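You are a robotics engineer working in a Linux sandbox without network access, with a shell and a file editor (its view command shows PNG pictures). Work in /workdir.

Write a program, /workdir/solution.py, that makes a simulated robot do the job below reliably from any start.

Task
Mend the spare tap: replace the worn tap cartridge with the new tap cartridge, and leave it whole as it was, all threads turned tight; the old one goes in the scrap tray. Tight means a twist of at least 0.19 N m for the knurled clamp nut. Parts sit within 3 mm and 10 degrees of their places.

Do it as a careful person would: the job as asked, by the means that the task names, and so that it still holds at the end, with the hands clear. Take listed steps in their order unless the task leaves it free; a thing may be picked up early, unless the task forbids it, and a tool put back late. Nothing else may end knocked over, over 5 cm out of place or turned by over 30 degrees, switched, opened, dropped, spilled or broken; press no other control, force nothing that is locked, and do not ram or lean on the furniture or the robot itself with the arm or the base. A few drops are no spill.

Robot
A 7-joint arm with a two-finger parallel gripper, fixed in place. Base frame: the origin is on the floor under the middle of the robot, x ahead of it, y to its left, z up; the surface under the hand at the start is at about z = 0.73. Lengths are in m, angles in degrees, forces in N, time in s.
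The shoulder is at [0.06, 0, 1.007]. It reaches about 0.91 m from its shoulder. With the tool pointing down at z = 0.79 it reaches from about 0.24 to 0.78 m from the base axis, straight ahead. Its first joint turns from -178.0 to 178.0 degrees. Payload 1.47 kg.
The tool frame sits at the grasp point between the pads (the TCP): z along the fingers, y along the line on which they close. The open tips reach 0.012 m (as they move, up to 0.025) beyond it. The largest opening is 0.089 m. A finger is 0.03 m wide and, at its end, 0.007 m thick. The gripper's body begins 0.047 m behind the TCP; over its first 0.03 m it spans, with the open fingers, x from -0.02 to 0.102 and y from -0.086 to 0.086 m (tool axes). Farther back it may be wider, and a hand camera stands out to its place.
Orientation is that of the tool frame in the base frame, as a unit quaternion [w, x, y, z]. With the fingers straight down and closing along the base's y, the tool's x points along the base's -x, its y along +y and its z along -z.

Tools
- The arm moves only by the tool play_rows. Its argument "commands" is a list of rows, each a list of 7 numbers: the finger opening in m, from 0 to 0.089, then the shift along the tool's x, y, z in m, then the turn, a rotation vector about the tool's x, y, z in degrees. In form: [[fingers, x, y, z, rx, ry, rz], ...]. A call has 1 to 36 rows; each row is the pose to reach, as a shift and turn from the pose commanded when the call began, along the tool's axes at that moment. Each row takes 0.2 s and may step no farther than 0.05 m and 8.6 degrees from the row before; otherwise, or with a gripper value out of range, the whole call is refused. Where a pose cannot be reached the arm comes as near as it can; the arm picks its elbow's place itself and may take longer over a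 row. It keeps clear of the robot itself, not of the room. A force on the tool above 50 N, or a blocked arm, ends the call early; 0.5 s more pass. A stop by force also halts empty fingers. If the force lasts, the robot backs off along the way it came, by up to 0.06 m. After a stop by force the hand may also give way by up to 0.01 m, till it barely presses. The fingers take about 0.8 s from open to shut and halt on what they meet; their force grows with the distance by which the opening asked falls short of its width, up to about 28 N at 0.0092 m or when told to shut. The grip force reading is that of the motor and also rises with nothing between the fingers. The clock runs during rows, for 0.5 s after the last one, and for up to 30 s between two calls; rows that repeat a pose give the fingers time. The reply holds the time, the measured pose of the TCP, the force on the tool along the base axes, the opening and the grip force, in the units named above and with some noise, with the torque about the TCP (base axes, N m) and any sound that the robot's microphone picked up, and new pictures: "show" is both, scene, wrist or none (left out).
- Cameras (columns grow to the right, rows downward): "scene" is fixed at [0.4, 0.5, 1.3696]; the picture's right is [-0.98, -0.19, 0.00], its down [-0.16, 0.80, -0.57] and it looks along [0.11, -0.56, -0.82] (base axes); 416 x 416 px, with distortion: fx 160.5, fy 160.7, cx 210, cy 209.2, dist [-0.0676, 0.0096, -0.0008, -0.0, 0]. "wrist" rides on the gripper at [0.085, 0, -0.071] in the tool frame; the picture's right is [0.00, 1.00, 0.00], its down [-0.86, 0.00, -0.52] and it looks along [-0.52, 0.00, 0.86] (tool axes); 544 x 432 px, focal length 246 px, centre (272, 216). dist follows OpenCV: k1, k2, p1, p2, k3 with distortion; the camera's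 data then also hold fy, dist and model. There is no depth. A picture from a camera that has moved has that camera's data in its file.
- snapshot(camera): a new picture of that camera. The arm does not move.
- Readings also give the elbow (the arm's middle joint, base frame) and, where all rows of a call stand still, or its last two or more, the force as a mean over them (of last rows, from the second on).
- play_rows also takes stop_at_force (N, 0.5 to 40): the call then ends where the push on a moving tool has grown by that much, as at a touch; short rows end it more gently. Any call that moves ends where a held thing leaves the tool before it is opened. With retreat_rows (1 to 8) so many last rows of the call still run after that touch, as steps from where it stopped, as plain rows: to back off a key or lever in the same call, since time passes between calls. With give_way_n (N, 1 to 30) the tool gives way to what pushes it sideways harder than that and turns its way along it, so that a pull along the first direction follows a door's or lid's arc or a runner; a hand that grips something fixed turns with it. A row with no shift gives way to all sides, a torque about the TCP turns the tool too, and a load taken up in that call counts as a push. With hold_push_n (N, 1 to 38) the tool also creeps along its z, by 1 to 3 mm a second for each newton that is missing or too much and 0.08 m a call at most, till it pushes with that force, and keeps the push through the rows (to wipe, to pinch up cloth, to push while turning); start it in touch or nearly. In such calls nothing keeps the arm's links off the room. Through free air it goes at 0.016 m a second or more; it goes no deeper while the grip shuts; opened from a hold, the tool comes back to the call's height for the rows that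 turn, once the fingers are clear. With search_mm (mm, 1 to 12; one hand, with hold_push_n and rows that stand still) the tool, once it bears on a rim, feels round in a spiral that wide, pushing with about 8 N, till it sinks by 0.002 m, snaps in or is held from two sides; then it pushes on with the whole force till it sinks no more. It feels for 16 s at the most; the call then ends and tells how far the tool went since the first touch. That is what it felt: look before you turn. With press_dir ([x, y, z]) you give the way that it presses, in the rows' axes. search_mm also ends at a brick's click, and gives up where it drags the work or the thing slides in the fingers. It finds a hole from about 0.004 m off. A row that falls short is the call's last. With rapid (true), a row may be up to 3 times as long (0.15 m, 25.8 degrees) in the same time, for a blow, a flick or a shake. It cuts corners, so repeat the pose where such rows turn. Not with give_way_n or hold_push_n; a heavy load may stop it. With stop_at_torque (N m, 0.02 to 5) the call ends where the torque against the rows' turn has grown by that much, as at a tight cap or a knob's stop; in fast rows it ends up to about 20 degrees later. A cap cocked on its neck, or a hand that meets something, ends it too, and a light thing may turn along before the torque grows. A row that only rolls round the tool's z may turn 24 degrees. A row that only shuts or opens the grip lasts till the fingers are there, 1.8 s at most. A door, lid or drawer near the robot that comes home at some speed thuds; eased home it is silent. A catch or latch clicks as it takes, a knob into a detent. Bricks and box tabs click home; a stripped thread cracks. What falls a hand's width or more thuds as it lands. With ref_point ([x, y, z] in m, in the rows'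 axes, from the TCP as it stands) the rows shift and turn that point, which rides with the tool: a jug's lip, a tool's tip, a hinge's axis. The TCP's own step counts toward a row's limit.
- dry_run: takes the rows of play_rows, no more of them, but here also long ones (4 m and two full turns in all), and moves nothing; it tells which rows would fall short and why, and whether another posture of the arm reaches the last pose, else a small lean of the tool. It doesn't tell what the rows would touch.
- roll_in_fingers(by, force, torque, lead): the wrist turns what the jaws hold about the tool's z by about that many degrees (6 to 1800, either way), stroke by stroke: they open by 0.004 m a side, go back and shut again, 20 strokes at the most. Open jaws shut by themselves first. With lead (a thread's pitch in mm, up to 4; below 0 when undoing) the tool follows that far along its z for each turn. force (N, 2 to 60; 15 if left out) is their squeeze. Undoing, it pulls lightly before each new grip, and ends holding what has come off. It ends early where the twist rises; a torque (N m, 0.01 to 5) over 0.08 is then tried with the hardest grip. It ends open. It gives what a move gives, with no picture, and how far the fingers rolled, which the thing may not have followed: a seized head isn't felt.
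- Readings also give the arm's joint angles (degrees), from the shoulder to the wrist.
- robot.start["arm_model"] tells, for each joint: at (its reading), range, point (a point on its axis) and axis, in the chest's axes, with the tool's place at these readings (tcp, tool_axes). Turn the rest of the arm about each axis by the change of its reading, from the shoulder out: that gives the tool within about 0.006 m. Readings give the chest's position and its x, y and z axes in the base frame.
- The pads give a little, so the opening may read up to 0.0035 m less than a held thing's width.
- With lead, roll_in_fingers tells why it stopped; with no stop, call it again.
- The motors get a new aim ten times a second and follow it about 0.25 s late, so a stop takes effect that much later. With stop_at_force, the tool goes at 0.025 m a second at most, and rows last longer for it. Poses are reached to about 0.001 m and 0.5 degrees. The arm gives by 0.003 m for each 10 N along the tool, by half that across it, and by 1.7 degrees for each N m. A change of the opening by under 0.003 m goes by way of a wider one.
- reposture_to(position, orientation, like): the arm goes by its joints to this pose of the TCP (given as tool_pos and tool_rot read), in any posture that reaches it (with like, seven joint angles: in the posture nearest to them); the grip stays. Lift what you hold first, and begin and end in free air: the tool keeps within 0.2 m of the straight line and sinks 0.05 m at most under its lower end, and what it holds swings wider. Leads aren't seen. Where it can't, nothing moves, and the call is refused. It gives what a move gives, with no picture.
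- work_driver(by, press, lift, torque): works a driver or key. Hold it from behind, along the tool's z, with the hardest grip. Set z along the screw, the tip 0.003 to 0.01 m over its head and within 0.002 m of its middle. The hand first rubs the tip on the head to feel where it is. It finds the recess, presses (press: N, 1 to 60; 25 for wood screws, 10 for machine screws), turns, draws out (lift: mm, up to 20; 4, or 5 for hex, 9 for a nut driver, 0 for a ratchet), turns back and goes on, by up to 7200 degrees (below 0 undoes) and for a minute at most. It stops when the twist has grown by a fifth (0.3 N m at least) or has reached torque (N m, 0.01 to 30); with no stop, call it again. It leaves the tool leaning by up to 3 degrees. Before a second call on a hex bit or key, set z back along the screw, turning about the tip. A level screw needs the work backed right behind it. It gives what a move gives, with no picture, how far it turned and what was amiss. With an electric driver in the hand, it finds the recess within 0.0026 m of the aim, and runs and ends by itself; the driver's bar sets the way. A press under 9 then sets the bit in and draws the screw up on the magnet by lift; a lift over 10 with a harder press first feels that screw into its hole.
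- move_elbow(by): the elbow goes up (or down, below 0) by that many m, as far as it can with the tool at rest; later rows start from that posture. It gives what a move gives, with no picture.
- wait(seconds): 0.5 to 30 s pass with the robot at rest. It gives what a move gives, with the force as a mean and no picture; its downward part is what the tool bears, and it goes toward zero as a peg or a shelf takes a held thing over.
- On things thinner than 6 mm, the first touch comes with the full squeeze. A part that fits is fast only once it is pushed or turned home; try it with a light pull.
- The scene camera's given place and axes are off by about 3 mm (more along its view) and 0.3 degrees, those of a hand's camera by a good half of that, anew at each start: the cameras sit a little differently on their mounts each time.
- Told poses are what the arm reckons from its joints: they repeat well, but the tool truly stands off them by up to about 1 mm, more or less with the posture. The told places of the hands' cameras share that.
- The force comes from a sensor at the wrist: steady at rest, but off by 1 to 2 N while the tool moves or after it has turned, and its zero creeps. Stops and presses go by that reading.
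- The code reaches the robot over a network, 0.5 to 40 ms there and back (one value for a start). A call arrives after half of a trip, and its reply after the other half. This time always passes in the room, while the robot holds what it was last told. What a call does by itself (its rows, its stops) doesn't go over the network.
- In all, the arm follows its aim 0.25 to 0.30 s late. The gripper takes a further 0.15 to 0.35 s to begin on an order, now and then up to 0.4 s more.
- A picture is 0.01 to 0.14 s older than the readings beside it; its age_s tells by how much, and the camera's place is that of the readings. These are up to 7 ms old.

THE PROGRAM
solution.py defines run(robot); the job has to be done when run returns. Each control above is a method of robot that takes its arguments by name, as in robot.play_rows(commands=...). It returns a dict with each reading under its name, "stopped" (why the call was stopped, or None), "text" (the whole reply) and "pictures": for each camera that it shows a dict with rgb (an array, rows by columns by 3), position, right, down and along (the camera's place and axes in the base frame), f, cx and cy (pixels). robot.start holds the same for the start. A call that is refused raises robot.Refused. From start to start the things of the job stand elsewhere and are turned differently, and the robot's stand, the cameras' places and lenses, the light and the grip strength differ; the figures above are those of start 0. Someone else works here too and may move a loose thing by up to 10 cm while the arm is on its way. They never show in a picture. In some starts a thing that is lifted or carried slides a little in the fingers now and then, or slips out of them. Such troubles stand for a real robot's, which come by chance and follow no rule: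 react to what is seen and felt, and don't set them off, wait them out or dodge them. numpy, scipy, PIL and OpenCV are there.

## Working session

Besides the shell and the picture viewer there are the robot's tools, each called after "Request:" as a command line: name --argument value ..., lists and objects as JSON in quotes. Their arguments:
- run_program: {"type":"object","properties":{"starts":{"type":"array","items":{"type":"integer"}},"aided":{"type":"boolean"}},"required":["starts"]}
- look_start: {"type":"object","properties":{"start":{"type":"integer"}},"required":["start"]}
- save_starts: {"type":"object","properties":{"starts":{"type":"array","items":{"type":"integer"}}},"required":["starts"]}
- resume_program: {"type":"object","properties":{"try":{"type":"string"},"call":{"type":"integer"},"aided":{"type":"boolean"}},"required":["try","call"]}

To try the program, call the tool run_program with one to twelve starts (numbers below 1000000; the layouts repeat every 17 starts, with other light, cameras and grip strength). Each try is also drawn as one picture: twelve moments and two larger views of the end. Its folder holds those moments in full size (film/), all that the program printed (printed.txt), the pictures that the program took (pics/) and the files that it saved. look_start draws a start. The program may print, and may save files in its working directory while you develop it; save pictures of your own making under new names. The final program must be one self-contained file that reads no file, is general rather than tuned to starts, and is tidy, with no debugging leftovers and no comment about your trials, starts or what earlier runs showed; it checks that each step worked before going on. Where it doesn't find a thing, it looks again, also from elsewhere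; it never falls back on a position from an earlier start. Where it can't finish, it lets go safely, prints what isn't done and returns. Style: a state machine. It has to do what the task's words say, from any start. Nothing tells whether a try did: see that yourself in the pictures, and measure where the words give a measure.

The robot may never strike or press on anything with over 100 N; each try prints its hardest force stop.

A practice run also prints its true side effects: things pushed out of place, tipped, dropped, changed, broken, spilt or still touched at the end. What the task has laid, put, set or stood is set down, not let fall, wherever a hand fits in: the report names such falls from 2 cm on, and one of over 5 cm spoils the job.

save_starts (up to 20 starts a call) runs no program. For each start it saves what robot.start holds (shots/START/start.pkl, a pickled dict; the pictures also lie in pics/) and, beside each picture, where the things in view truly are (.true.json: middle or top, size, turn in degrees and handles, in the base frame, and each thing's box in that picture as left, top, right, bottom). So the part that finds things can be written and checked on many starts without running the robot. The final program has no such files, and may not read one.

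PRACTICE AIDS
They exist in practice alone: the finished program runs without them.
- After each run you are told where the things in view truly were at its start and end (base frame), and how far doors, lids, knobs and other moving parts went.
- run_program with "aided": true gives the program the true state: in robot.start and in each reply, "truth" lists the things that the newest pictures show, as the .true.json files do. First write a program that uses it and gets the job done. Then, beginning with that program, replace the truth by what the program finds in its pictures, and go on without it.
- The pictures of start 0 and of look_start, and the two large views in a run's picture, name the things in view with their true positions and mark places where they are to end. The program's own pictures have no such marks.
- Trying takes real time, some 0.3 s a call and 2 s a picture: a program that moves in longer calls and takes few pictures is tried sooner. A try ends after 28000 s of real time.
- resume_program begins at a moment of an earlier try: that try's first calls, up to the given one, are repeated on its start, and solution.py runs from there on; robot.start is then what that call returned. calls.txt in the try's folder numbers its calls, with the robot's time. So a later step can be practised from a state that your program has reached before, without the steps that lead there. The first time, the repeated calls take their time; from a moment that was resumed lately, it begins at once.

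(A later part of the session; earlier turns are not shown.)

```bash
cd /workdir; cat src/10_basics.py src/20_shapes.py src/30_view.py
```

```text
"""Mend the spare tap: swap its worn cartridge for the new one and put it together again.

The job is a state machine (class Job, at the end). Before it come, in this order: the
parts' shapes, the hand camera, fitting shapes to pictures, the map of the bench, the arm,
and the skills that the states use. Lengths are in m and angles in degrees.
"""
from dataclasses import dataclass, field
from enum import Enum, auto
from functools import cached_property, lru_cache

import cv2
import numpy as np
from scipy import ndimage
from scipy.optimize import least_squares
from scipy.spatial import ConvexHull, cKDTree
from scipy.spatial.transform import Rotation

MM = 0.001
UP = np.array([0.0, 0.0, 1.0])
DOWN = np.diag([-1.0, 1.0, -1.0])
WIDE = 0.088


class Trouble(Exception):
    """A step did not work."""


class Slipped(Trouble):
    """The held part has left the fingers."""


# ---------------------------------------------------------------- geometry

def ramp(x, zero, one):
    return np.clip((x - zero) / (one - zero), 0, 1)


def wrap(angle):
    return (angle + 180.0) % 360.0 - 180.0


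def heading(angle):
    return np.array([np.cos(np.radians(angle)), np.sin(np.radians(angle)), 0.0])


def bearing(v):
    return float(np.degrees(np.arctan2(v[1], v[0])))


def flat_distance(a, b):
    return float(np.hypot(a[0] - b[0], a[1] - b[1]))


def at_height(p, z):
    return np.array([p[0], p[1], z])


def turn(x=0.0, y=0.0, z=0.0):
    """The matrix of a rotation vector."""
    return cv2.Rodrigues(np.radians([x, y, z]))[0]


def turn_vector(R):
    return Rotation.from_matrix(R).as_rotvec(degrees=True)


def tool_turn(yaw, lean=0.0, cant=0.0):
    """Fingers down with the camera looking towards yaw; a lean above 0 raises the camera."""
    return turn(z=yaw) @ turn(y=lean) @ turn(x=cant) @ DOWN


def tool_angles(R):
    return Rotation.from_matrix(R @ DOWN).as_euler("ZYX", degrees=True)


@dataclass
class Pose:
    p: np.ndarray
    R: np.ndarray = field(default_factory=lambda: np.eye(3))

    def apply(self, points):
        return points @ self.R.T + self.p

    def inverse(self):
        return Pose(-self.R.T @ self.p, self.R.T)

    def shifted(self, by):
        return Pose(self.p + by, self.R)

    def __matmul__(self, other):
        return Pose(self.apply(other.p), self.R @ other.R)

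    @property
    def yaw(self):
        return bearing(self.R[:, 0])

    @property
    def tilt(self):
        return float(np.degrees(np.arccos(np.clip(self.R[2, 2], -1, 1))))


# ---------------------------------------------------------------- shapes (outlines given in mm)

def box(xs, ys, zs):
    return np.array([[x, y, z] for x in xs for y in ys for z in zs], float) * MM


def ring(radius, z, count=36):
    a = np.linspace(0, 2 * np.pi, count, endpoint=False)
    return np.stack([radius * np.cos(a), radius * np.sin(a), np.full(count, z)], axis=1) * MM


def lathe(*profile):
    return np.concatenate([ring(radius, z) for radius, z in profile])


def rounded(x, y, radius, z):
    """A level rectangle with round corners, from its half sizes."""
    return (box((radius - x, x - radius), (radius - y, y - radius), [z])[:, None] + ring(radius, 0, 16)).reshape(-1, 3)


def thinned(points, spacing):
    return points[np.unique(np.round(points / spacing), axis=0, return_index=True)[1]]


def faces(block):
    return np.unique(ConvexHull(block).equations.round(5), axis=0)


def outside_by(solids, points):
    """About how far points lie outside some convex solids, given by their faces; below 0 inside."""
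    return np.min([(points @ planes[:, :3].T + planes[:, 3]).max(axis=1) for planes in solids], axis=0)


@dataclass(eq=False)
class Shape:
    """A thing in its own frame: origin at its foot, z up its axis, x towards its lever, key or spout."""
    name: str
    colour: str
    pieces: list  # convex, the main one first
    width: float = 0.0
    holes: tuple = ()  # (radius, height, +1 if it faces up or -1)
    round: bool = False
    hollow: bool = False
    rests: tuple = ()  # turns about x and y in which it can lie when it has fallen
    grip: tuple = ()  # (height of the TCP, width) for a grip from above
    pinches: tuple = ()  # (point, closing lines, width) of the grips for when it has fallen, the main one first
    seat: float = 0.0  # height of its foot over the bench when it is fitted
    entry: float = 0.0  # how far over its seat it first meets the tap

    @cached_property
    def points(self):
        return np.concatenate(self.pieces)

    @cached_property
    def height(self):
        return float(self.points[:, 2].max())

    @cached_property
    def middle(self):
        return UP * self.pieces[0][:, 2].max() / 2

    @cached_property
    def solids(self):
        return [faces(piece) for piece in self.pieces]

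    @cached_property
    def filling(self):
        """Points inside the pieces that have the thing's colour."""
        return np.concatenate([piece.mean(axis=0) * (1 - share) + share * piece[::len(piece) // 14 + 1]
                               for piece in self.pieces[:2] for share in (0.45, 0.8)])

    @cached_property
    def skin(self):
        """Points all over its surface, about 6 mm apart."""
        shares = np.array([(i, j, 24 - i - j) for i in range(25) for j in range(25 - i)]) / 24
        hulls = [ConvexHull(piece) for piece in self.pieces]
        walls = [hull.points[hull.simplices[abs(hull.equations[:, 2]) * self.hollow < 0.9]] for hull in hulls]
        return thinned((shares @ np.concatenate(walls)).reshape(-1, 3), 0.006)


ACROSS, ALONG, SIDEWAYS = [heading(angle) for angle in range(0, 180, 15)], [UP], [heading(90)]


def cartridge(name, colour):
    body, collar = lathe((12.3, 0), (12.3, 35.5)), lathe((8.7, 35.5), (8.7, 46))
    stem = box((-3.9, 3.9), (-3.9, 3.9), (46, 67.7))
    return Shape(name, colour, [body, collar, stem], width=0.025, rests=((0, 90),),
                 pinches=(((0, 0, 0.025), ACROSS, 0.025), ((0, 0, 0.008), ACROSS, 0.025), ((0, 0, 0.034), ALONG, 0.068)),
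                 grip=(0.073, 0.008), seat=0.078, entry=0.024)


HANDLE = Shape("handle", "black", [lathe((19.6, 0), (19.8, 23.6), (18, 26)), box((0, 77.4), (-7.6, 7.6), (19, 23.8))],
               width=0.040, rests=((0, 180), (90, 9), (-90, 9)),
               pinches=(((0.038, 0, 0.0215), SIDEWAYS, 0.015), ((0.038, 0, 0.0215), ALONG, 0.005),
                        ((0, 0, 0.013), ACROSS, 0.040), ((0, 0, 0.013), ALONG, 0.026)),
               grip=(0.028, 0.040), seat=0.130, entry=0.016)
COVER = Shape("cover", "grey", [lathe((24.3, 0), (24.5, 28), (22.5, 33), (15, 36))],
              width=0.049, holes=((9.9, 35.8, 1), (22, 0, -1)), round=True, rests=((0, 90), (0, 180)),
              pinches=(((0, 0, 0.019), ACROSS, 0.049), ((0, 0, 0.018), ALONG, 0.036)),
              grip=(0.030, 0.049), seat=0.088, entry=0.030)
NUT = Shape("clamp nut", "brass", [lathe((20.8, 0), (20.9, 26.2), (20, 27))],
            width=0.042, holes=((9.4, 27, 1), (16.5, 0, -1)), round=True, rests=((0, 90), (0, 180)),
            pinches=(((0, 0, 0.019), ACROSS, 0.042), ((0, 0, 0.0135), ALONG, 0.027)),
            grip=(0.028, 0.042), seat=0.091, entry=0.011)
WORN = cartridge("worn cartridge", "brown")
NEW = cartridge("new cartridge", "blue")
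TRAY = Shape("scrap tray", "red", [np.r_[rounded(51, 41, 8, 0), rounded(53.8, 43.8, 10, 24)]], width=0.1, hollow=True)
TAP = Shape("tap", "grey", [lathe((23, 0), (23, 88), (16, 102)), box((-42, 42), (-42, 42), (0, 12)),
                            np.r_[box([20], (-9, 9), (36, 58)), box([100], (-8, 8), (54, 77))]])
LEAFLET = Shape("leaflet", "white", [np.r_[box((2, -200), (-210, 210), [0]), box((-154, -166), (-210, 210), [270])]],
                width=0.42)
LEAFLET_SLOPE = 0.577  # how far its face leans back for each metre of height
TAP_HEIGHT = HANDLE.seat + HANDLE.height
TRAY_FLOOR = 0.004
DOTS = np.array([[0, -0.0039, HANDLE.height], [0, 0.0039, HANDLE.height]])  # red and blue, on the handle
KEY = box([14.5], (-1, 1), (12, 15, 18))  # red, on the cartridge
PITCH, THREAD_TURNS = 0.0015, 4
TIGHT = 0.19  # N m


def tip_reach(opening):
    """How far the finger tips stand beyond the TCP: they swing on arcs."""
    return float(np.sqrt(0.055 ** 2 - (opening / 2 - 0.009) ** 2) - 0.030)


def gripper_blocks(opening):
    """Convex blocks, in the tool frame, of the pads, the knuckles and the palm."""
    tip, gap = tip_reach(opening) / MM, opening / 2 / MM
    pad = np.r_[box((-15, 15), (gap, gap + 7), [tip]), box((-16, 16), (gap, gap + 16), [tip - 36])]
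    joint = np.r_[box((-16, 16), (gap, gap + 17), [tip - 36]), box((-16, 16), (gap, gap + 34), [tip - 58])]
    links = np.r_[box((-16, 16), (gap, gap + 40), [tip - 60]), box((-16, 16), (10, 58), [-91])]
    palm = np.r_[box((-24, 24), (-54, 54), [-47]), box((-28, 28), (-56, 56), [-77])]
    return [block * [1, side, 1] for block in (pad, joint, links) for side in (1, -1)] + [palm]


@lru_cache(maxsize=None)
def hand_shape(opening):
    body = np.r_[box((-28, 28), (-56, 56), [-77]), box((-42, 42), (-56, 56), (-100, -150))]
    camera = np.r_[box((60, 104), (-24, 24), [-58]), box((30, 117), (-24, 24), (-78, -150))]
    wrist = lathe((46, -150), (46, -290))[::3]
    return Shape("hand", "black", gripper_blocks(opening) + [body, camera, wrist])


# ---------------------------------------------------------------- the hand camera

def sample(image, uv):
    """Bilinear values of an image at points of shape (..., 2); 0 outside it."""
    flat = uv.reshape(-1, 2)
    grid = np.zeros((len(flat) // 256 + 1, 256, 2), np.float32)
    grid.reshape(-1, 2)[:len(flat)] = flat
    values = cv2.remap(image, grid, None, cv2.INTER_LINEAR)
    return values.reshape(-1, *image.shape[2:])[:len(flat)].reshape(uv.shape[:-1] + image.shape[2:])


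class View:
    """A picture of the hand camera, scaled so that the bench is about white."""

    def __init__(self, picture, tool, opening, mount):
        self.tool = tool
        axes = np.array([picture["right"], picture["down"], picture["along"]], float)
        self.told = Pose(np.array(picture["position"], float), axes.T)
        self.camera = self.told @ mount
        self.f = float(picture["f"])
        self.centre = np.array([picture["cx"], picture["cy"]], float) - 0.5
        raw = cv2.GaussianBlur(picture["rgb"].astype(np.float32), (0, 0), 0.7)
        self.clear = self.unhidden(raw.shape[:2], opening)
        pixels = raw[::3, ::3][self.clear[::3, ::3] > 0]
        light = pixels.min(axis=1)
        low, high = np.percentile(light, [65, 90])
        self.rgb = raw / np.median(pixels[(light >= low) & (light <= high)], axis=0).clip(1)
        self.colours = {}

    def unhidden(self, size, opening):
        """1 where the gripper is not in the way."""
        clear = np.ones(size, np.uint8)
        for block in gripper_blocks(opening):
            uv = self.project(self.tool.apply(block))
            cv2.fillConvexPoly(clear, cv2.convexHull(np.round(uv).astype(np.int32)), 0)
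        return cv2.erode(clear, np.ones((9, 9), np.uint8), borderValue=0).astype(np.float32)

    def scale(self, points):
        """Pixels for each metre at these points."""
        return self.f / np.maximum((points - self.camera.p) @ self.camera.R[:, 2], 0.005)

    def project(self, points):
        return (points - self.camera.p) @ self.camera.R[:, :2] * self.scale(points)[..., None] + self.centre

    def shows(self, points):
        """The share of the points that lie in the picture, clear of the gripper."""
        return float(sample(self.clear, self.project(points)).mean())

    def on_level(self, uv, z):
        """Where the rays through these pixels meet the height z."""
        xy = (np.asarray(uv, float) - self.centre) / self.f
        ray = xy @ self.camera.R[:, :2].T + self.camera.R[:, 2]
        return self.camera.p + ray * ((z - self.camera.p[2]) / np.minimum(ray[..., 2], -1e-3))[..., None]

    def colour(self, name):
        """How well each pixel, from 0 to 1, matches one of the job's colours."""
        if name not in self.colours:
            r, g, b = np.moveaxis(np.log(self.rgb + 0.05), -1, 0)
            light = self.rgb.mean(axis=2)
            around = cv2.blur(cv2.dilate(cv2.blur(light, (9, 9)), np.ones((61, 61))), (41, 41))
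            light = light / around.clip(0.8, 1.1)
            plain = ramp(np.maximum(abs(r - g), abs(g - b)), 0.2, 0.1)
            tests = {
                "red": lambda: ramp(r - g, 0.35, 0.6) * ramp(g - b, 0.45, 0.25),
                "blue": lambda: ramp(b - r, 0.2, 0.42),
                "brass": lambda: ramp(g - b, 0.3, 0.55) * ramp(r - g, 0.55, 0.4),
                "brown": lambda: (ramp(r - b, 0.12, 0.25) * ramp(r - g, 0.4, 0.27) * ramp(g - b, 0.6, 0.35)
                                  * ramp(light, 0.85, 0.65)),
                "black": lambda: plain * ramp(light, 0.48, 0.33),
                "grey": lambda: plain * ramp(r - b, 0.14, 0.0) * ramp(light, 0.75, 0.6) * ramp(light, 0.15, 0.32),
                "white": lambda: ramp(abs(r - b), 0.35, 0.2) * ramp(light, 0.55, 0.8),
            }
            self.colours[name] = (tests[name]() * self.clear).astype(np.float32)
        return self.colours[name]

    def dot_pairs(self):
        """Pixel places (red, blue) of neighbouring dots, as on top of the handle."""
        r, g, b = np.moveaxis(self.rgb, -1, 0)
        dots = []
        for excess in (r - np.maximum(g, b), b - r):
            strong = (excess / (self.rgb.mean(axis=2) + 0.1) > 0.28) & (self.clear > 0)
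            count, labels, stats, _ = cv2.connectedComponentsWithStats(strong.astype(np.uint8))
            dots.append([])
            for i in range(1, count):
                x, y, w, h, area = stats[i]
                if 5 <= area <= 700 and area > 0.45 * w * h:
                    weight = excess[y:y + h, x:x + w] * (labels[y:y + h, x:x + w] == i)
                    row, column = ndimage.center_of_mass(ramp(weight / weight.max(), 0.3, 0.7))
                    dots[-1].append((np.array([x + column, y + row]), max(w, h)))
        return [np.array([red, blue]) for red, a in dots[0] for blue, b in dots[1]
                if np.linalg.norm(red - blue) < a + b + 2 and 0.4 < a / b < 2.5]
```

```bash
cd /workdir; cat src/40_fit.py src/50_map.py
```

```text
# ---------------------------------------------------------------- fitting shapes to pictures

SLIDING = np.array([1, 1, 0, 0, 0, 1])
LEVEL = np.array([1, 1, 1, 0, 0, 1])
LOOSE = np.ones(6)
SPREAD = np.random.default_rng(0).uniform(-1, 1, (900, 6))


def hull_sides(uv):
    """Corner numbers of a convex hull and the outward normal of the side after each."""
    order = cv2.convexHull(uv.astype(np.float32), returnPoints=False)[:, 0]
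    side = np.roll(uv[order], -1, axis=0) - uv[order]
    length = np.linalg.norm(side, axis=1).clip(1e-9)
    return order, side[:, ::-1] * [1, -1] / length[:, None], length


def outline(shape, pose, view):
    """The edges that a view should show: points on the shape, picture normals, and which are rims of holes."""
    pictured = [view.project(pose.apply(piece)) for piece in shape.pieces]
    hulls = [hull_sides(uv) for uv in pictured]
    spacing = max(1.5, sum(hull[2].sum() for hull in hulls) / 90)
    points, normals, inner = [], [], []
    for i, (piece, (order, outward, length)) in enumerate(zip(shape.pieces, hulls)):
        ends = np.cumsum(length)
        along = np.arange(min(spacing, ends[-1]) / 2, ends[-1], spacing)
        side = np.searchsorted(ends, along)
        share = ((ends[side] - along) / length[side])[:, None]
        spots = share * piece[order[side]] + (1 - share) * piece[np.roll(order, -1)[side]]
        uv, seen = view.project(pose.apply(spots)) + 0.5 * outward[side], np.ones(len(side), bool)
        for j, (corners, facing, _) in enumerate(hulls):
            if j != i:
                seen &= (uv @ facing.T - (pictured[j][corners] * facing).sum(axis=1)).max(axis=1) > 0
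        points.append(spots[seen])
        normals.append(outward[side][seen])
    outer = sum(map(len, points))
    eye = pose.inverse().apply(view.camera.p)
    for radius, z, facing in shape.holes:
        if facing * (eye[2] - z * MM) > 0.25 * np.linalg.norm(eye):
            rim = ring(radius, z, 24)
            uv = view.project(pose.apply(rim))
            side = np.roll(uv, -1, axis=0) - np.roll(uv, 1, axis=0)
            points.append(rim)
            normals.append(side[:, ::-1] * [1, -1] / np.linalg.norm(side, axis=1, keepdims=True))
    points, normals = np.concatenate(points), np.concatenate(normals)
    seen = sample(view.clear, view.project(pose.apply(points))) > 0.99
    return points[seen], normals[seen], (np.arange(len(points)) >= outer)[seen]


class Edges:
    """The edges that a view shows along the normals of a shape's outline, within some reach of it."""

    def __init__(self, shape, pose, view, reach):
        points, normals, inner = outline(shape, pose, view)
        world, middle = pose.apply(points), pose.apply(shape.middle)
        uv = view.project(world)
        by_shift = ((view.project(world[:, None] + MM * np.eye(3)) - uv[:, None]) * normals[:, None]).sum(axis=2)
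        self.flow = np.hstack([by_shift, np.radians(np.cross((world - middle) / MM, by_shift))])
        self.reach = float(np.clip(reach * view.scale(middle), 2, 50))
        steps = np.arange(-np.ceil(self.reach) - 2, np.ceil(self.reach) + 3)
        lines = uv[:, None] + steps[None, :, None] * normals[:, None]
        rgb, tint = sample(view.rgb, lines), sample(view.colour(shape.colour), lines)
        slope = np.linalg.norm(rgb[:, 2:] - rgb[:, :-2], axis=2)
        before, here, after = slope[:, :-2], slope[:, 1:-1], slope[:, 2:]
        contrast = here / (rgb[:, 2:-2].mean(axis=2) + 0.25)
        colour_ends = np.where(inner[:, None], 1, tint[:, :-4] - tint[:, 4:])
        self.clearness = ((here >= before) * (here > after) * contrast / (contrast + 0.1) * ramp(contrast, 0.03, 0.1)
                          * (0.6 + 0.4 * colour_ends))
        self.offsets = steps[2:-2] + np.clip((after - before) / (4 * here - 2 * (before + after)).clip(1e-6), -0.5, 0.5)

    def nearest(self):
        """For each outline point: how many pixels off its likeliest edge lies, and how clear that is."""
        best = np.argmax(self.clearness * np.exp(-0.7 * (self.offsets / self.reach) ** 2), axis=1)
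        return self.offsets[np.arange(len(best)), best], self.clearness[np.arange(len(best)), best]

    def votes(self, moves):
        """How much edge the outline would meet after each of these moves."""
        spread = ndimage.maximum_filter1d(self.clearness, 2 * int(self.reach / 10) + 1, axis=1)
        spread = np.pad(ndimage.gaussian_filter1d(spread, max(0.6, self.reach / 15), axis=1), ((0, 0), (1, 1)))
        at = np.clip(np.rint(self.flow @ moves.T) + spread.shape[1] // 2, 0, spread.shape[1] - 1).astype(int)
        return np.take_along_axis(spread, at, axis=1).sum(axis=0)


def moved(shape, pose, move):
    """A pose after a shift (mm) and a turn about the thing's middle."""
    middle, R = pose.apply(shape.middle), turn(*move[3:])
    return Pose(middle + move[:3] * MM + R @ (pose.p - middle), R @ pose.R)


def align(shape, pose, views, free, shift, angle):
    """The move of a pose, within a shift (mm) and an angle, that meets most edges."""
    moves = SPREAD * free * np.repeat([shift, angle], 3)
    votes = sum(Edges(shape, pose, view, 1.5 * shift * MM).votes(moves) for view in views)
    return moved(shape, pose, moves[np.argmax(votes - 0.01 * abs(moves).sum(axis=1))])


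def refine(shape, pose, views, free=SLIDING, reaches=(4, 2.5, 1.5, 1, 1)):
    """Moves a pose in its free directions till its outline lies on the pictures' edges."""
    for reach in reaches:
        edges = [Edges(shape, pose, view, reach * MM) for view in views]
        flow = np.concatenate([e.flow for e in edges]) * free
        wanted, trust = np.concatenate([e.nearest() for e in edges], axis=1)
        spread = np.concatenate([np.full(len(e.flow), e.reach / 4) for e in edges])
        weight = trust
        for _ in range(4):
            move = np.linalg.solve(flow.T @ (weight[:, None] * flow) + 0.05 * np.eye(6), flow.T @ (weight * wanted))
            weight = trust / (1 + ((flow @ move - wanted) / spread) ** 2)
        pose = moved(shape, pose, move)
    return pose


def showing(shape, pose, views, count=4):
    """The views that show a thing best."""
    body = pose.apply(shape.filling)
    views = [view for view in views if view.shows(body) > 0.7]
    return sorted(views, key=lambda view: np.linalg.norm(view.camera.p - pose.p))[:count]


def agreement(shape, pose, views):
    """How well edges and colour bear a pose out, from 0 to about 0.8."""
    scores = []
    for view in showing(shape, pose, views):
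        body = pose.apply(shape.filling)
        edges = Edges(shape, pose, view, 1.5 * MM)
        offsets, clearness = edges.nearest()
        met = (clearness * np.exp(-(1.7 * offsets / edges.reach) ** 2)).sum() / max(len(offsets), 10)
        fill = sample(view.colour(shape.colour), view.project(body)).mean() / view.shows(body)
        scores.append(met * (0.4 + 0.6 * ramp(fill, 0.1, 0.7)))
    return float(np.mean(scores)) if scores else 0.0


def likely_places(shape, views, grid, count):
    """The points of a grid at which the views agree on a patch of the thing's colour and size."""
    total, seen = np.zeros(len(grid)), np.zeros(len(grid))
    circle = ring(shape.width / MM, 0, 8)[:, :2]
    for view in views:
        uv, around = view.project(grid), view.scale(grid)[:, None, None] * circle
        core, inner, outer = (sample(view.colour(shape.colour), uv[:, None] + k * around).mean(axis=1)
                              for k in (0.2, 0.4, 0.9))
        total += (core + inner) / 2 - 0.8 * outer
        seen += sample(view.clear, uv)
    strength, places = total / (seen + 0.5), []
    while len(places) < count and strength.max() > 0.08:
        places.append(grid[strength.argmax()])
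        strength[np.linalg.norm(grid - places[-1], axis=1) < 0.6 * shape.width] = 0
    return places


def resting(shape, R, middle, floor=None):
    """A pose with the thing's middle at, or with a floor over, a point."""
    p = middle - R @ shape.middle
    return Pose(p if floor is None else at_height(p, floor - (shape.points @ R[2]).min()), R)


def attitudes(shape, fallen=False, leaning=False):
    """Turns in which a thing may stand, lie or lean."""
    for x, y in ((0, 0),) + shape.rests * fallen + ((0, 45), (0, 135)) * leaning:
        for yaw in range(0, 360, 360 if shape.round and y % 180 == 0 else 24):
            yield turn(z=yaw) @ turn(y=y) @ turn(x=x)


def best_fit(shape, views, starts, free):
    """(agreement, pose) of the best fit from these first guesses."""
    fits = []
    for pose in starts:
        near = showing(shape, pose, views, 3)
        if near:
            pose = align(shape, align(shape, pose, near, free, 14, 14), near, free, 6, 10)
            pose = refine(shape, pose, near, free, (3,))
            fits.append((agreement(shape, pose, near), pose, showing(shape, pose, views) or near))
    fits.sort(key=lambda fit: -fit[0])
    poses = [refine(shape, pose, near, free) for _, pose, near in fits[:4]]
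    return max(((agreement(shape, pose, views), pose) for pose in poses), key=lambda fit: fit[0], default=(0.0, None))


def level_grid(middle, radius, heights, step=0.006):
    ticks = np.arange(-radius, radius + step / 2, step)
    grid = np.stack(np.meshgrid(middle[0] + ticks, middle[1] + ticks, heights), axis=-1).reshape(-1, 3)
    return grid[np.linalg.norm(grid[:, :2] - middle[:2], axis=1) <= radius]


def key_direction(pose, views):
    """The way that a standing cartridge's red key faces, or None if no view shows it."""
    yaws = np.arange(0, 360, 3)
    redness = np.zeros(len(yaws))
    for view in views:
        facing = ramp(abs(wrap(yaws - bearing(view.camera.p - pose.p))), 85, 70)
        keys = np.array([Pose(pose.p, turn(z=yaw)).apply(KEY) for yaw in yaws])
        r, g, b = np.moveaxis(np.log(sample(view.rgb, view.project(keys)) + 0.05), -1, 0)
        redness += facing * ramp(r - np.maximum(g, b), 0.12, 0.45).mean(axis=1)
    if redness.max() < 0.25:
        return None
    off = wrap(yaws - yaws[redness.argmax()])
    return float(yaws[redness.argmax()] + np.average(off, weights=redness * (abs(off) < 25)))


def calibrate(views, handle):
    """The camera's mount and the handle's pose, from its dots seen all round at a known height."""
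    sightings = []
    for view in views:
        expected = view.project(handle.apply(DOTS))
        reach = 0.02 * view.scale(handle.p)
        pairs = [pair for pair in view.dot_pairs() if np.linalg.norm((pair - expected).mean(axis=0)) < reach]
        if pairs:
            sightings.append((view, min(pairs, key=lambda pair: np.linalg.norm(np.diff(pair - expected, axis=0)))))
    if len(sightings) < 4:
        raise Trouble("the dots on the handle are not seen")

    def unpack(x):
        return Pose(x[:3] * MM, turn(*x[3:6])), Pose(handle.p + at_height(x[6:8] * MM, 0), turn(z=handle.yaw + x[8]))

    def misses(x):
        mount, pose = unpack(x)
        for view, _ in sightings:
            view.camera = view.told @ mount
        pixels = [(view.project(pose.apply(DOTS)) - pair).ravel() for view, pair in sightings]
        return np.r_[np.concatenate(pixels) / 0.3, x[:3] / 2, x[3:6] / 0.2]

    result = least_squares(misses, np.zeros(9), loss="soft_l1", f_scale=2)
    if np.median(abs(result.fun)) > 2:
        raise Trouble("the views of the handle do not agree")
    return unpack(result.x)


# ---------------------------------------------------------------- the bench and what stands on it

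def texture(view):
    """A picture's fine detail, scaled to about the same strength everywhere, and that strength."""
    light = np.log(view.rgb.mean(axis=2) + 0.2)
    detail = (light - cv2.GaussianBlur(light, (0, 0), 2.5)) * view.clear
    return detail / np.sqrt(cv2.blur(detail ** 2, (9, 9)).clip(0) + 0.008 ** 2), abs(detail)


def stereo_points(view, neighbours, low, high):
    """Where the detail of a view lies, found by matching it with other views level by level."""
    detail, strength = texture(view)
    rows, columns = np.nonzero(strength[::2, ::2] > 0.015)
    pixels = 2 * np.stack([columns, rows], axis=1)
    corners = view.centre + np.array([[-90, -90], [90, -90], [90, 90], [-90, 90]])
    levels = view.camera.p[2] - 1 / np.linspace(*1 / (view.camera.p[2] - np.array([low, high])), 110)
    match = np.zeros((len(levels), len(pixels)), np.float32)
    for other in neighbours:
        theirs = texture(other)[0]
        for i, z in enumerate(levels):
            warp = cv2.getPerspectiveTransform(np.float32(other.project(view.on_level(corners, z))), np.float32(corners))
            product = detail * cv2.warpPerspective(theirs, warp, detail.shape[::-1])
            match[i] += cv2.blur(product, (11, 11))[2 * rows, 2 * columns] / len(neighbours)
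    best = match.argmax(axis=0)
    rival = np.where(abs(np.arange(len(levels))[:, None] - best) > 4, match, 0).max(axis=0)
    sure = (match.max(axis=0) > np.maximum(0.6, rival + 0.15)) & (best > 0) & (best < len(levels) - 1)
    return view.on_level(pixels[sure], levels[best[sure]])


def standing_points(views, bench_z):
    """Points of what stands on the bench, from a row of views; each is borne out by a second view."""
    clouds = [stereo_points(view, (before, after), bench_z - 0.04, bench_z + 0.29)
              for before, view, after in zip(views, views[1:], views[2:])]
    kept = []
    for i, cloud in enumerate(clouds):
        others = cKDTree(np.concatenate(clouds[:i] + clouds[i + 1:]))
        kept.append(cloud[others.query(cloud, 4, distance_upper_bound=0.01)[0][:, -1] < 0.01])
    return np.concatenate(kept)


def sloping_face(points, frame):
    """The largest unbroken group of points that lie on a leaflet facing along a frame's x, and where its foot is."""
    local = frame.inverse().apply(points)
    feet = local[:, 0] + LEAFLET_SLOPE * local[:, 2]
    counts, bins = np.histogram(feet, np.arange(-0.5, 0.3, 0.002))
    foot = bins[ndimage.gaussian_filter1d(counts.astype(float), 1.5).argmax()] + 0.001
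    on_face = np.array([i for i in np.argsort(local[:, 1]) if abs(feet[i] - foot) < 0.005], int)
    group = max(np.split(on_face, 1 + np.flatnonzero(np.diff(local[on_face, 1]) > 0.12)), key=len)
    return local[group], foot, frame


def find_leaflets(points, tap, middle):
    """Poses of the leaflets. Only their print shows, so each is placed by the end nearer to the middle of the views."""
    points, poses = thinned(points[points[:, 2] > tap.p[2] + 0.03], 0.006), []
    frames = [Pose(tap.p, turn(z=tap.yaw + yaw)) for yaw in range(-40, 41)]
    while len(poses) < 4:
        face, foot, frame = max((sloping_face(points, frame) for frame in frames), key=lambda found: len(found[0]))
        if len(face) < 50 or np.ptp(face[:, 2]) < 0.09:
            break
        ends = face[[2, -3], 1] + np.array([1, -1]) * LEAFLET.width / 2
        side = ends[np.argmin(abs(face[[2, -3], 1] - frame.inverse().apply(middle)[1]))]
        poses.append(frame @ Pose(np.array([foot, side, 0])))
        points = points[outside_by(LEAFLET.solids, poses[-1].inverse().apply(points)) > 0.012]
    return poses


class Bench:
    """The bench around the tap: where it is bare, what stands on it, and where the job's things are."""
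    CELL = 0.01
    CORNER = np.array([-0.45, -0.7])  # of the mapped area, in the tap's frame
    SIZE = (90, 150)

    def __init__(self, tap):
        self.tap, self.z = tap, float(tap.p[2])
        self.things = {TAP: tap, **{part: self.seat(part) for part in (WORN, NUT, COVER, HANDLE)}}
        self.clutter, self.leaflets = np.zeros((0, 3)), []
        cells = np.moveaxis(np.indices(self.SIZE), 0, -1) * self.CELL + self.CORNER
        self.cells = tap.apply(np.dstack([cells, np.zeros(self.SIZE)]))
        self.to_edge = np.zeros(self.SIZE)
        self.wall = -0.16  # how far behind the tap the room is known to reach

    def seat(self, part):
        return self.tap.shifted(UP * part.seat)

    def cell(self, points):
        index = np.round((self.tap.inverse().apply(points)[..., :2] - self.CORNER) / self.CELL).astype(int)
        return tuple(np.clip(index, 0, np.array(self.SIZE) - 1).T)

    def chart(self, rows):
        """Finds the bench's edges and the things on it that are not the job's, from rows of views."""
        views = sum(rows, [])
        white = sum(sample(view.colour("white"), view.project(self.cells)) for view in views)
        seen = sum(sample(view.clear, view.project(self.cells)) for view in views)
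        white = ndimage.binary_opening(white > 0.7 * seen + 0.3, iterations=2)
        labels, _ = ndimage.label(white)
        near = white & (np.linalg.norm(self.cells - self.tap.p, axis=2) < 0.12)
        if not near.any():
            raise Trouble("no bare bench is seen around the tap")
        top = np.zeros(self.SIZE, np.uint8)
        cv2.fillConvexPoly(top, cv2.convexHull(cv2.findNonZero(np.isin(labels, labels[near]).astype(np.uint8))), 1)
        self.to_edge = ndimage.distance_transform_edt(top) * self.CELL

        points = np.concatenate([standing_points(row, self.z) for row in rows])
        points = points[points[:, 2] - self.z > np.where(self.to_edge[self.cell(points)] > 0.03, 0.012, 0.05)]
        for shape, pose in self.things.items():
            points = points[outside_by(shape.solids, pose.inverse().apply(points)) > 0.022]
        self.leaflets = find_leaflets(points, self.tap, np.mean([view.tool.p for view in views], axis=0))
        for pose in self.leaflets:
            points = points[outside_by(LEAFLET.solids, pose.inverse().apply(points)) > 0.012]
        heights = np.zeros(self.SIZE)
        np.maximum.at(heights, self.cell(points), points[:, 2] - self.z)
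        heights = ndimage.grey_closing(heights, size=(3, 5))
        self.clutter = np.concatenate([(self.cells + (heights - below)[..., None] * UP)[heights > below]
                                       for below in np.arange(0, 0.3, 0.015)])
        self.wall = min(self.wall, self.tap.inverse().apply(self.known_points())[:, 0].min() + 0.015)

    def past_wall(self, points):
        """How far points reach behind the rearmost thing on the bench, where a wall may stand."""
        return max(0.0, self.wall - self.tap.inverse().apply(points)[:, 0].min())

    def known_points(self, without=None):
        known = list(self.things.items()) + [(LEAFLET, pose) for pose in self.leaflets]
        return np.concatenate([pose.apply(shape.skin) for shape, pose in known if shape is not without])

    def obstacles(self, without=None):
        return np.r_[self.clutter, self.known_points(without)]

    def gap(self, shape, pose, obstacles):
        """How near a shape comes to the obstacles, up to 0.03."""
        local = pose.inverse().apply(obstacles)
        local = local[np.all((local > shape.points.min(axis=0) - 0.03) & (local < shape.points.max(axis=0) + 0.03), axis=1)]
        return float(outside_by(shape.solids, local).min(initial=0.03))

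    def cluttered(self, shape, pose):
        """Whether a thing at this pose would be in the middle of something else that was seen on the bench."""
        return np.sum(outside_by(shape.solids, pose.inverse().apply(self.clutter)) < -0.004) > 2

    def note(self, shape, pose):
        """Records where a thing was found. What had been mapped in that very place was the thing itself."""
        if self.cluttered(shape, pose):
            self.clutter = self.clutter[outside_by(shape.solids, pose.inverse().apply(self.clutter)) > 0.02]
        self.things[shape] = pose

    def free_spots(self, near):
        """(cost, place) of bare places on the bench; it is cheap to be near a point and far from the edge."""
        spots = self.cells[::2, ::2][self.to_edge[::2, ::2] > 0.055]
        spots = spots[cKDTree(self.obstacles()[:, :2]).query(spots[:, :2])[0] > 0.05]
        costs = 4 * np.linalg.norm(spots[:, :2] - near[:2], axis=1) + 0.5 * ramp(self.to_edge[self.cell(spots)], 0.12, 0.05)
        return list(zip(costs, spots))

    def tray_spots(self):
        """(cost, place) of places in the tray; its middle is cheapest."""
        spots = box(range(-30, 31, 15), range(-20, 21, 10), [TRAY_FLOOR / MM])
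        return list(zip(40 * np.linalg.norm(spots[:, :2], axis=1), self.things[TRAY].apply(spots)))

    def in_tray(self, shape, pose):
        local = (self.things[TRAY].inverse() @ pose).apply(shape.points)
        return bool(np.all(abs(local[:, :2]) < TRAY.points[:, :2].max(axis=0)) and local[:, 2].min() < 0.012)
```

```bash
cd /workdir; cat src/60_arm.py
```

```text
# ---------------------------------------------------------------- the arm

class Linkage:
    """The arm's joints, used to tell which poses it can take with its elbow up."""

    def __init__(self, start):
        model = start["arm_model"]
        chest = Pose(np.array(start["chest position"], float), np.array(start["chest axes"], float).T)
        self.at, self.range = np.array(model["at"], float), np.array(model["range"], float)
        self.points, self.axes = chest.apply(np.array(model["point"])), np.array(model["axis"]) @ chest.R.T
        self.tool = chest @ Pose(np.array(model["tcp"]), np.array(model["tool_axes"]).T)
        self.shoulder, elbow, wrist = self.points[[0, 3, 5]]
        self.span = np.linalg.norm(elbow - self.shoulder) + np.linalg.norm(wrist - elbow) - 0.004
        self.wrist = self.tool.inverse().apply(wrist)

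    def azimuth(self, point):
        return bearing(point - self.shoulder)

    def within_reach(self, pose):
        """The pose, drawn towards the base if the arm would be stretched there."""
        outward, fingers = heading(self.azimuth(pose.p)), pose.R[:, 2]
        across = np.cross(fingers, np.cross(outward, fingers))
        wrist = pose.p + self.wrist[2] * fingers - np.hypot(*self.wrist[:2]) * across / np.linalg.norm(across)
        most = np.sqrt(max(self.span ** 2 - (wrist[2] - self.shoulder[2]) ** 2, 0.1))
        return pose.shifted(-outward * max(0.0, flat_distance(wrist, self.shoulder) - most))

    def forward(self, joints):
        link, points, axes = Pose(np.zeros(3)), [], []
        for point, axis, change in zip(self.points, self.axes, joints - self.at):
            points.append(link.apply(point))
            axes.append(link.R @ axis)
            R = turn(*axis * change)
            link = link @ Pose(point - R @ point, R)
        return link @ self.tool, np.array(points), np.array(axes)

    def solve(self, pose):
        """Joint angles for a pose, with the third joint at zero; None if it is out of easy reach."""
        azimuth = self.azimuth(pose.p)
        joints = np.array([azimuth, 10, 0, 70, 0, 60, wrap(azimuth - tool_angles(pose.R)[0] - 180)], float)
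        for _ in range(40):
            tool, points, axes = self.forward(joints)
            error = np.r_[pose.p - tool.p, 0.3 * cv2.Rodrigues(pose.R @ tool.R.T)[0][:, 0]]
            if np.linalg.norm(error) < 0.002:
                joints[6] = wrap(joints[6])
                within = np.all((joints > self.range[:, 0] + 12) & (joints < self.range[:, 1] - 12))
                return joints if within and 36 < joints[3] < 162 and abs(joints[4]) < 75 and joints[5] > 8 else None
            J = np.hstack([np.cross(axes, tool.p - points), 0.3 * axes]).T * [1, 1, 0, 1, 1, 1, 1]
            change = np.degrees(J.T @ np.linalg.solve(J @ J.T + 5e-4 * np.eye(6), error))
            joints += change * min(1.0, 20 / abs(change).max())
        return None

    def forearm(self, pose):
        points = self.forward(self.solve(pose))[1]
        return np.linspace(points[5], points[3], 8)

    def strain(self, pose):
        """0 for an easy pose, about 1 with a joint near its end, infinite out of reach."""
        joints = self.solve(pose)
        if joints is None:
            return np.inf
        return float(ramp(abs(joints[3:]), np.array([55, 30, 25, 125]), np.array([30, 75, 8, 165])).sum())


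class Arm:
    """Moves in the base frame. aim is the commanded pose and pose the measured one."""

    def __init__(self, robot):
        self.robot, self.linkage = robot, Linkage(robot.start)
        self.mount = Pose(np.zeros(3))  # correction of the hand camera's told place
        self.held_width = None
        self.read(robot.start)
        self.aim, self.opening = self.pose, min(self.width, WIDE)

    def read(self, reply):
        w, x, y, z = reply["tool_rot"]
        self.pose = Pose(np.array(reply["tool_pos"], float), Rotation.from_quat([x, y, z, w]).as_matrix())
        self.width, self.joints = float(reply["grip_width"]), np.array(reply["joint angles"], float)
        self.force = np.array(reply.get("mean force") or reply["contact_force"], float)
        self.twist = float(reply["wrist_torque"][2])
        self.stopped, self.heard = reply["stopped"] or "", str(reply.get("heard", ""))

    def arrived(self, reply, aim):
        """Takes in a move's reply. Where the arm has stopped or given way, it now aims at where it is."""
        self.read(reply)
        off = self.pose.inverse() @ aim
        astray = np.linalg.norm(off.p) > 0.005 + 0.0003 * np.linalg.norm(self.force) or np.linalg.norm(turn_vector(off.R)) > 4
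        self.aim = self.pose if self.stopped or astray else aim
        if self.held_width and ("left the tool" in self.stopped or self.width < 0.4 * self.held_width):
            raise Slipped("it slipped out of the fingers")

    def play(self, rows, **options):
        """Plays rows of shift and turn; returns whether a stop that was asked for ended them."""
        reply = self.robot.play_rows(commands=[[self.opening, *map(float, row)] for row in rows], **options)
        self.arrived(reply, self.aim @ Pose(np.array(rows[-1][:3], float), turn(*rows[-1][3:])))
        short = "out of reach" in reply["text"]
        if short or "hold_push_n" in options:
            self.aim = self.pose
        if short or (self.stopped and not options):
            raise Trouble("the arm did not get there: " + (self.stopped or "out of reach"))
        return bool(self.stopped)

    def follow(self, poses, step=0.03, turn_step=7.5, **options):
        """Goes through poses by steps no longer than these."""
        path = [self.aim]
        for pose in poses:
            last = path[-1]
            shift, spin = pose.p - last.p, turn_vector(pose.R @ last.R.T)
            count = int(max(np.linalg.norm(shift) / step, np.linalg.norm(spin) / turn_step)) + 1
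            path += [Pose(last.p + shift * k, turn(*spin * k) @ last.R) for k in np.arange(1, count + 1) / count]
        path = path[1:]
        while path:
            rows = []
            while path and len(rows) < 36 and (not rows or np.linalg.norm(rows[-1][3:]) < 165):
                change = self.aim.inverse() @ path.pop(0)
                rows.append(np.r_[change.p, turn_vector(change.R)])
            if self.play(rows, **options):
                return True
        return False

    def shift(self, by, step=0.015, **options):
        return self.follow([self.aim.shifted(by)], step, **options)

    def feel(self, by, force=3.0, step=0.002):
        """Shifts slowly; returns whether it touched something."""
        return self.shift(by, step, stop_at_force=force)

    def centre_on(self, point):
        """Takes out what the joints' friction leaves of a sideways error."""
        for _ in range(4):
            error = at_height(point - self.pose.p, 0)
            if np.linalg.norm(error) < 0.4 * MM:
                break
            self.shift(0.5 * error, 0.003)

    def roll(self, by, rate, rise=0.0, **options):
        """Turns about the fingers' axis, clockwise from above, by rate degrees a row."""
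        count = int(np.ceil(abs(by) / rate))
        return self.play([[0, 0, -rise * k, 0, 0, by * k] for k in np.arange(1, count + 1) / count], **options)

    def grip(self, opening):
        self.opening = float(min(opening, WIDE))
        if opening > 0:
            self.held_width = None
        self.play([np.zeros(6)])

    def rest(self, seconds=0.5):
        self.arrived(self.robot.wait(seconds=seconds), self.aim)

    def reposture(self, pose, like=None):
        """Goes by the joints to a pose in free air, in the posture nearest to these angles or else elbow up."""
        x, y, z, w = Rotation.from_matrix(pose.R).as_quat().tolist()
        like = self.linkage.solve(pose) if like is None else like
        self.arrived(self.robot.reposture_to(position=pose.p.tolist(), orientation=[w, x, y, z], like=like.tolist()), pose)
        if self.stopped:
            raise Trouble("the arm did not get there: " + self.stopped)

    def raise_elbow(self):
        """Brings the elbow, which swings aside as the wrist rolls, up again by steps so short that the tool stays."""
        now, upright = self.joints, self.linkage.solve(self.aim)
        if upright is not None and abs(now[2]) > 35 and abs(upright[6] - now[6]) < 90:
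            stray = np.linalg.norm(self.linkage.forward((now + upright) / 2)[0].p - self.aim.p)
            for k in np.linspace(0, 1, int(np.sqrt(stray / 0.003)) + 2)[1:]:
                self.reposture(self.aim, now + k * (upright - now))

    def way_to(self, goal):
        """Poses from the aim to a goal, turning the way that keeps the wrist off its stops."""
        joints, shoulder = self.linkage.solve(goal), self.linkage.shoulder
        if joints is None:
            raise Trouble("the place is out of reach")
        first = tool_angles(self.aim.R)
        change = wrap(tool_angles(goal.R) - first)
        natural = self.linkage.azimuth(goal.p) - self.linkage.azimuth(self.aim.p) + self.joints[6] - joints[6]
        change[0] += 360 * round((natural - change[0]) / 360)
        way = []
        for k in np.linspace(0, 1, int(max(flat_distance(goal.p, self.aim.p) / 0.02, abs(change).max() / 14)) + 2):
            p = self.aim.p + k * (goal.p - self.aim.p)
            nearest = min(0.3, flat_distance(self.aim.p, shoulder), flat_distance(goal.p, shoulder))
            p += heading(self.linkage.azimuth(p)) * max(0.0, nearest - flat_distance(p, shoulder))
            way.append(Pose(p, tool_turn(*first + k * change)))
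        return way

    def look(self):
        picture = self.robot.snapshot(camera="wrist")["pictures"]["wrist"]
        return View(picture, self.pose, self.width, self.mount)
```

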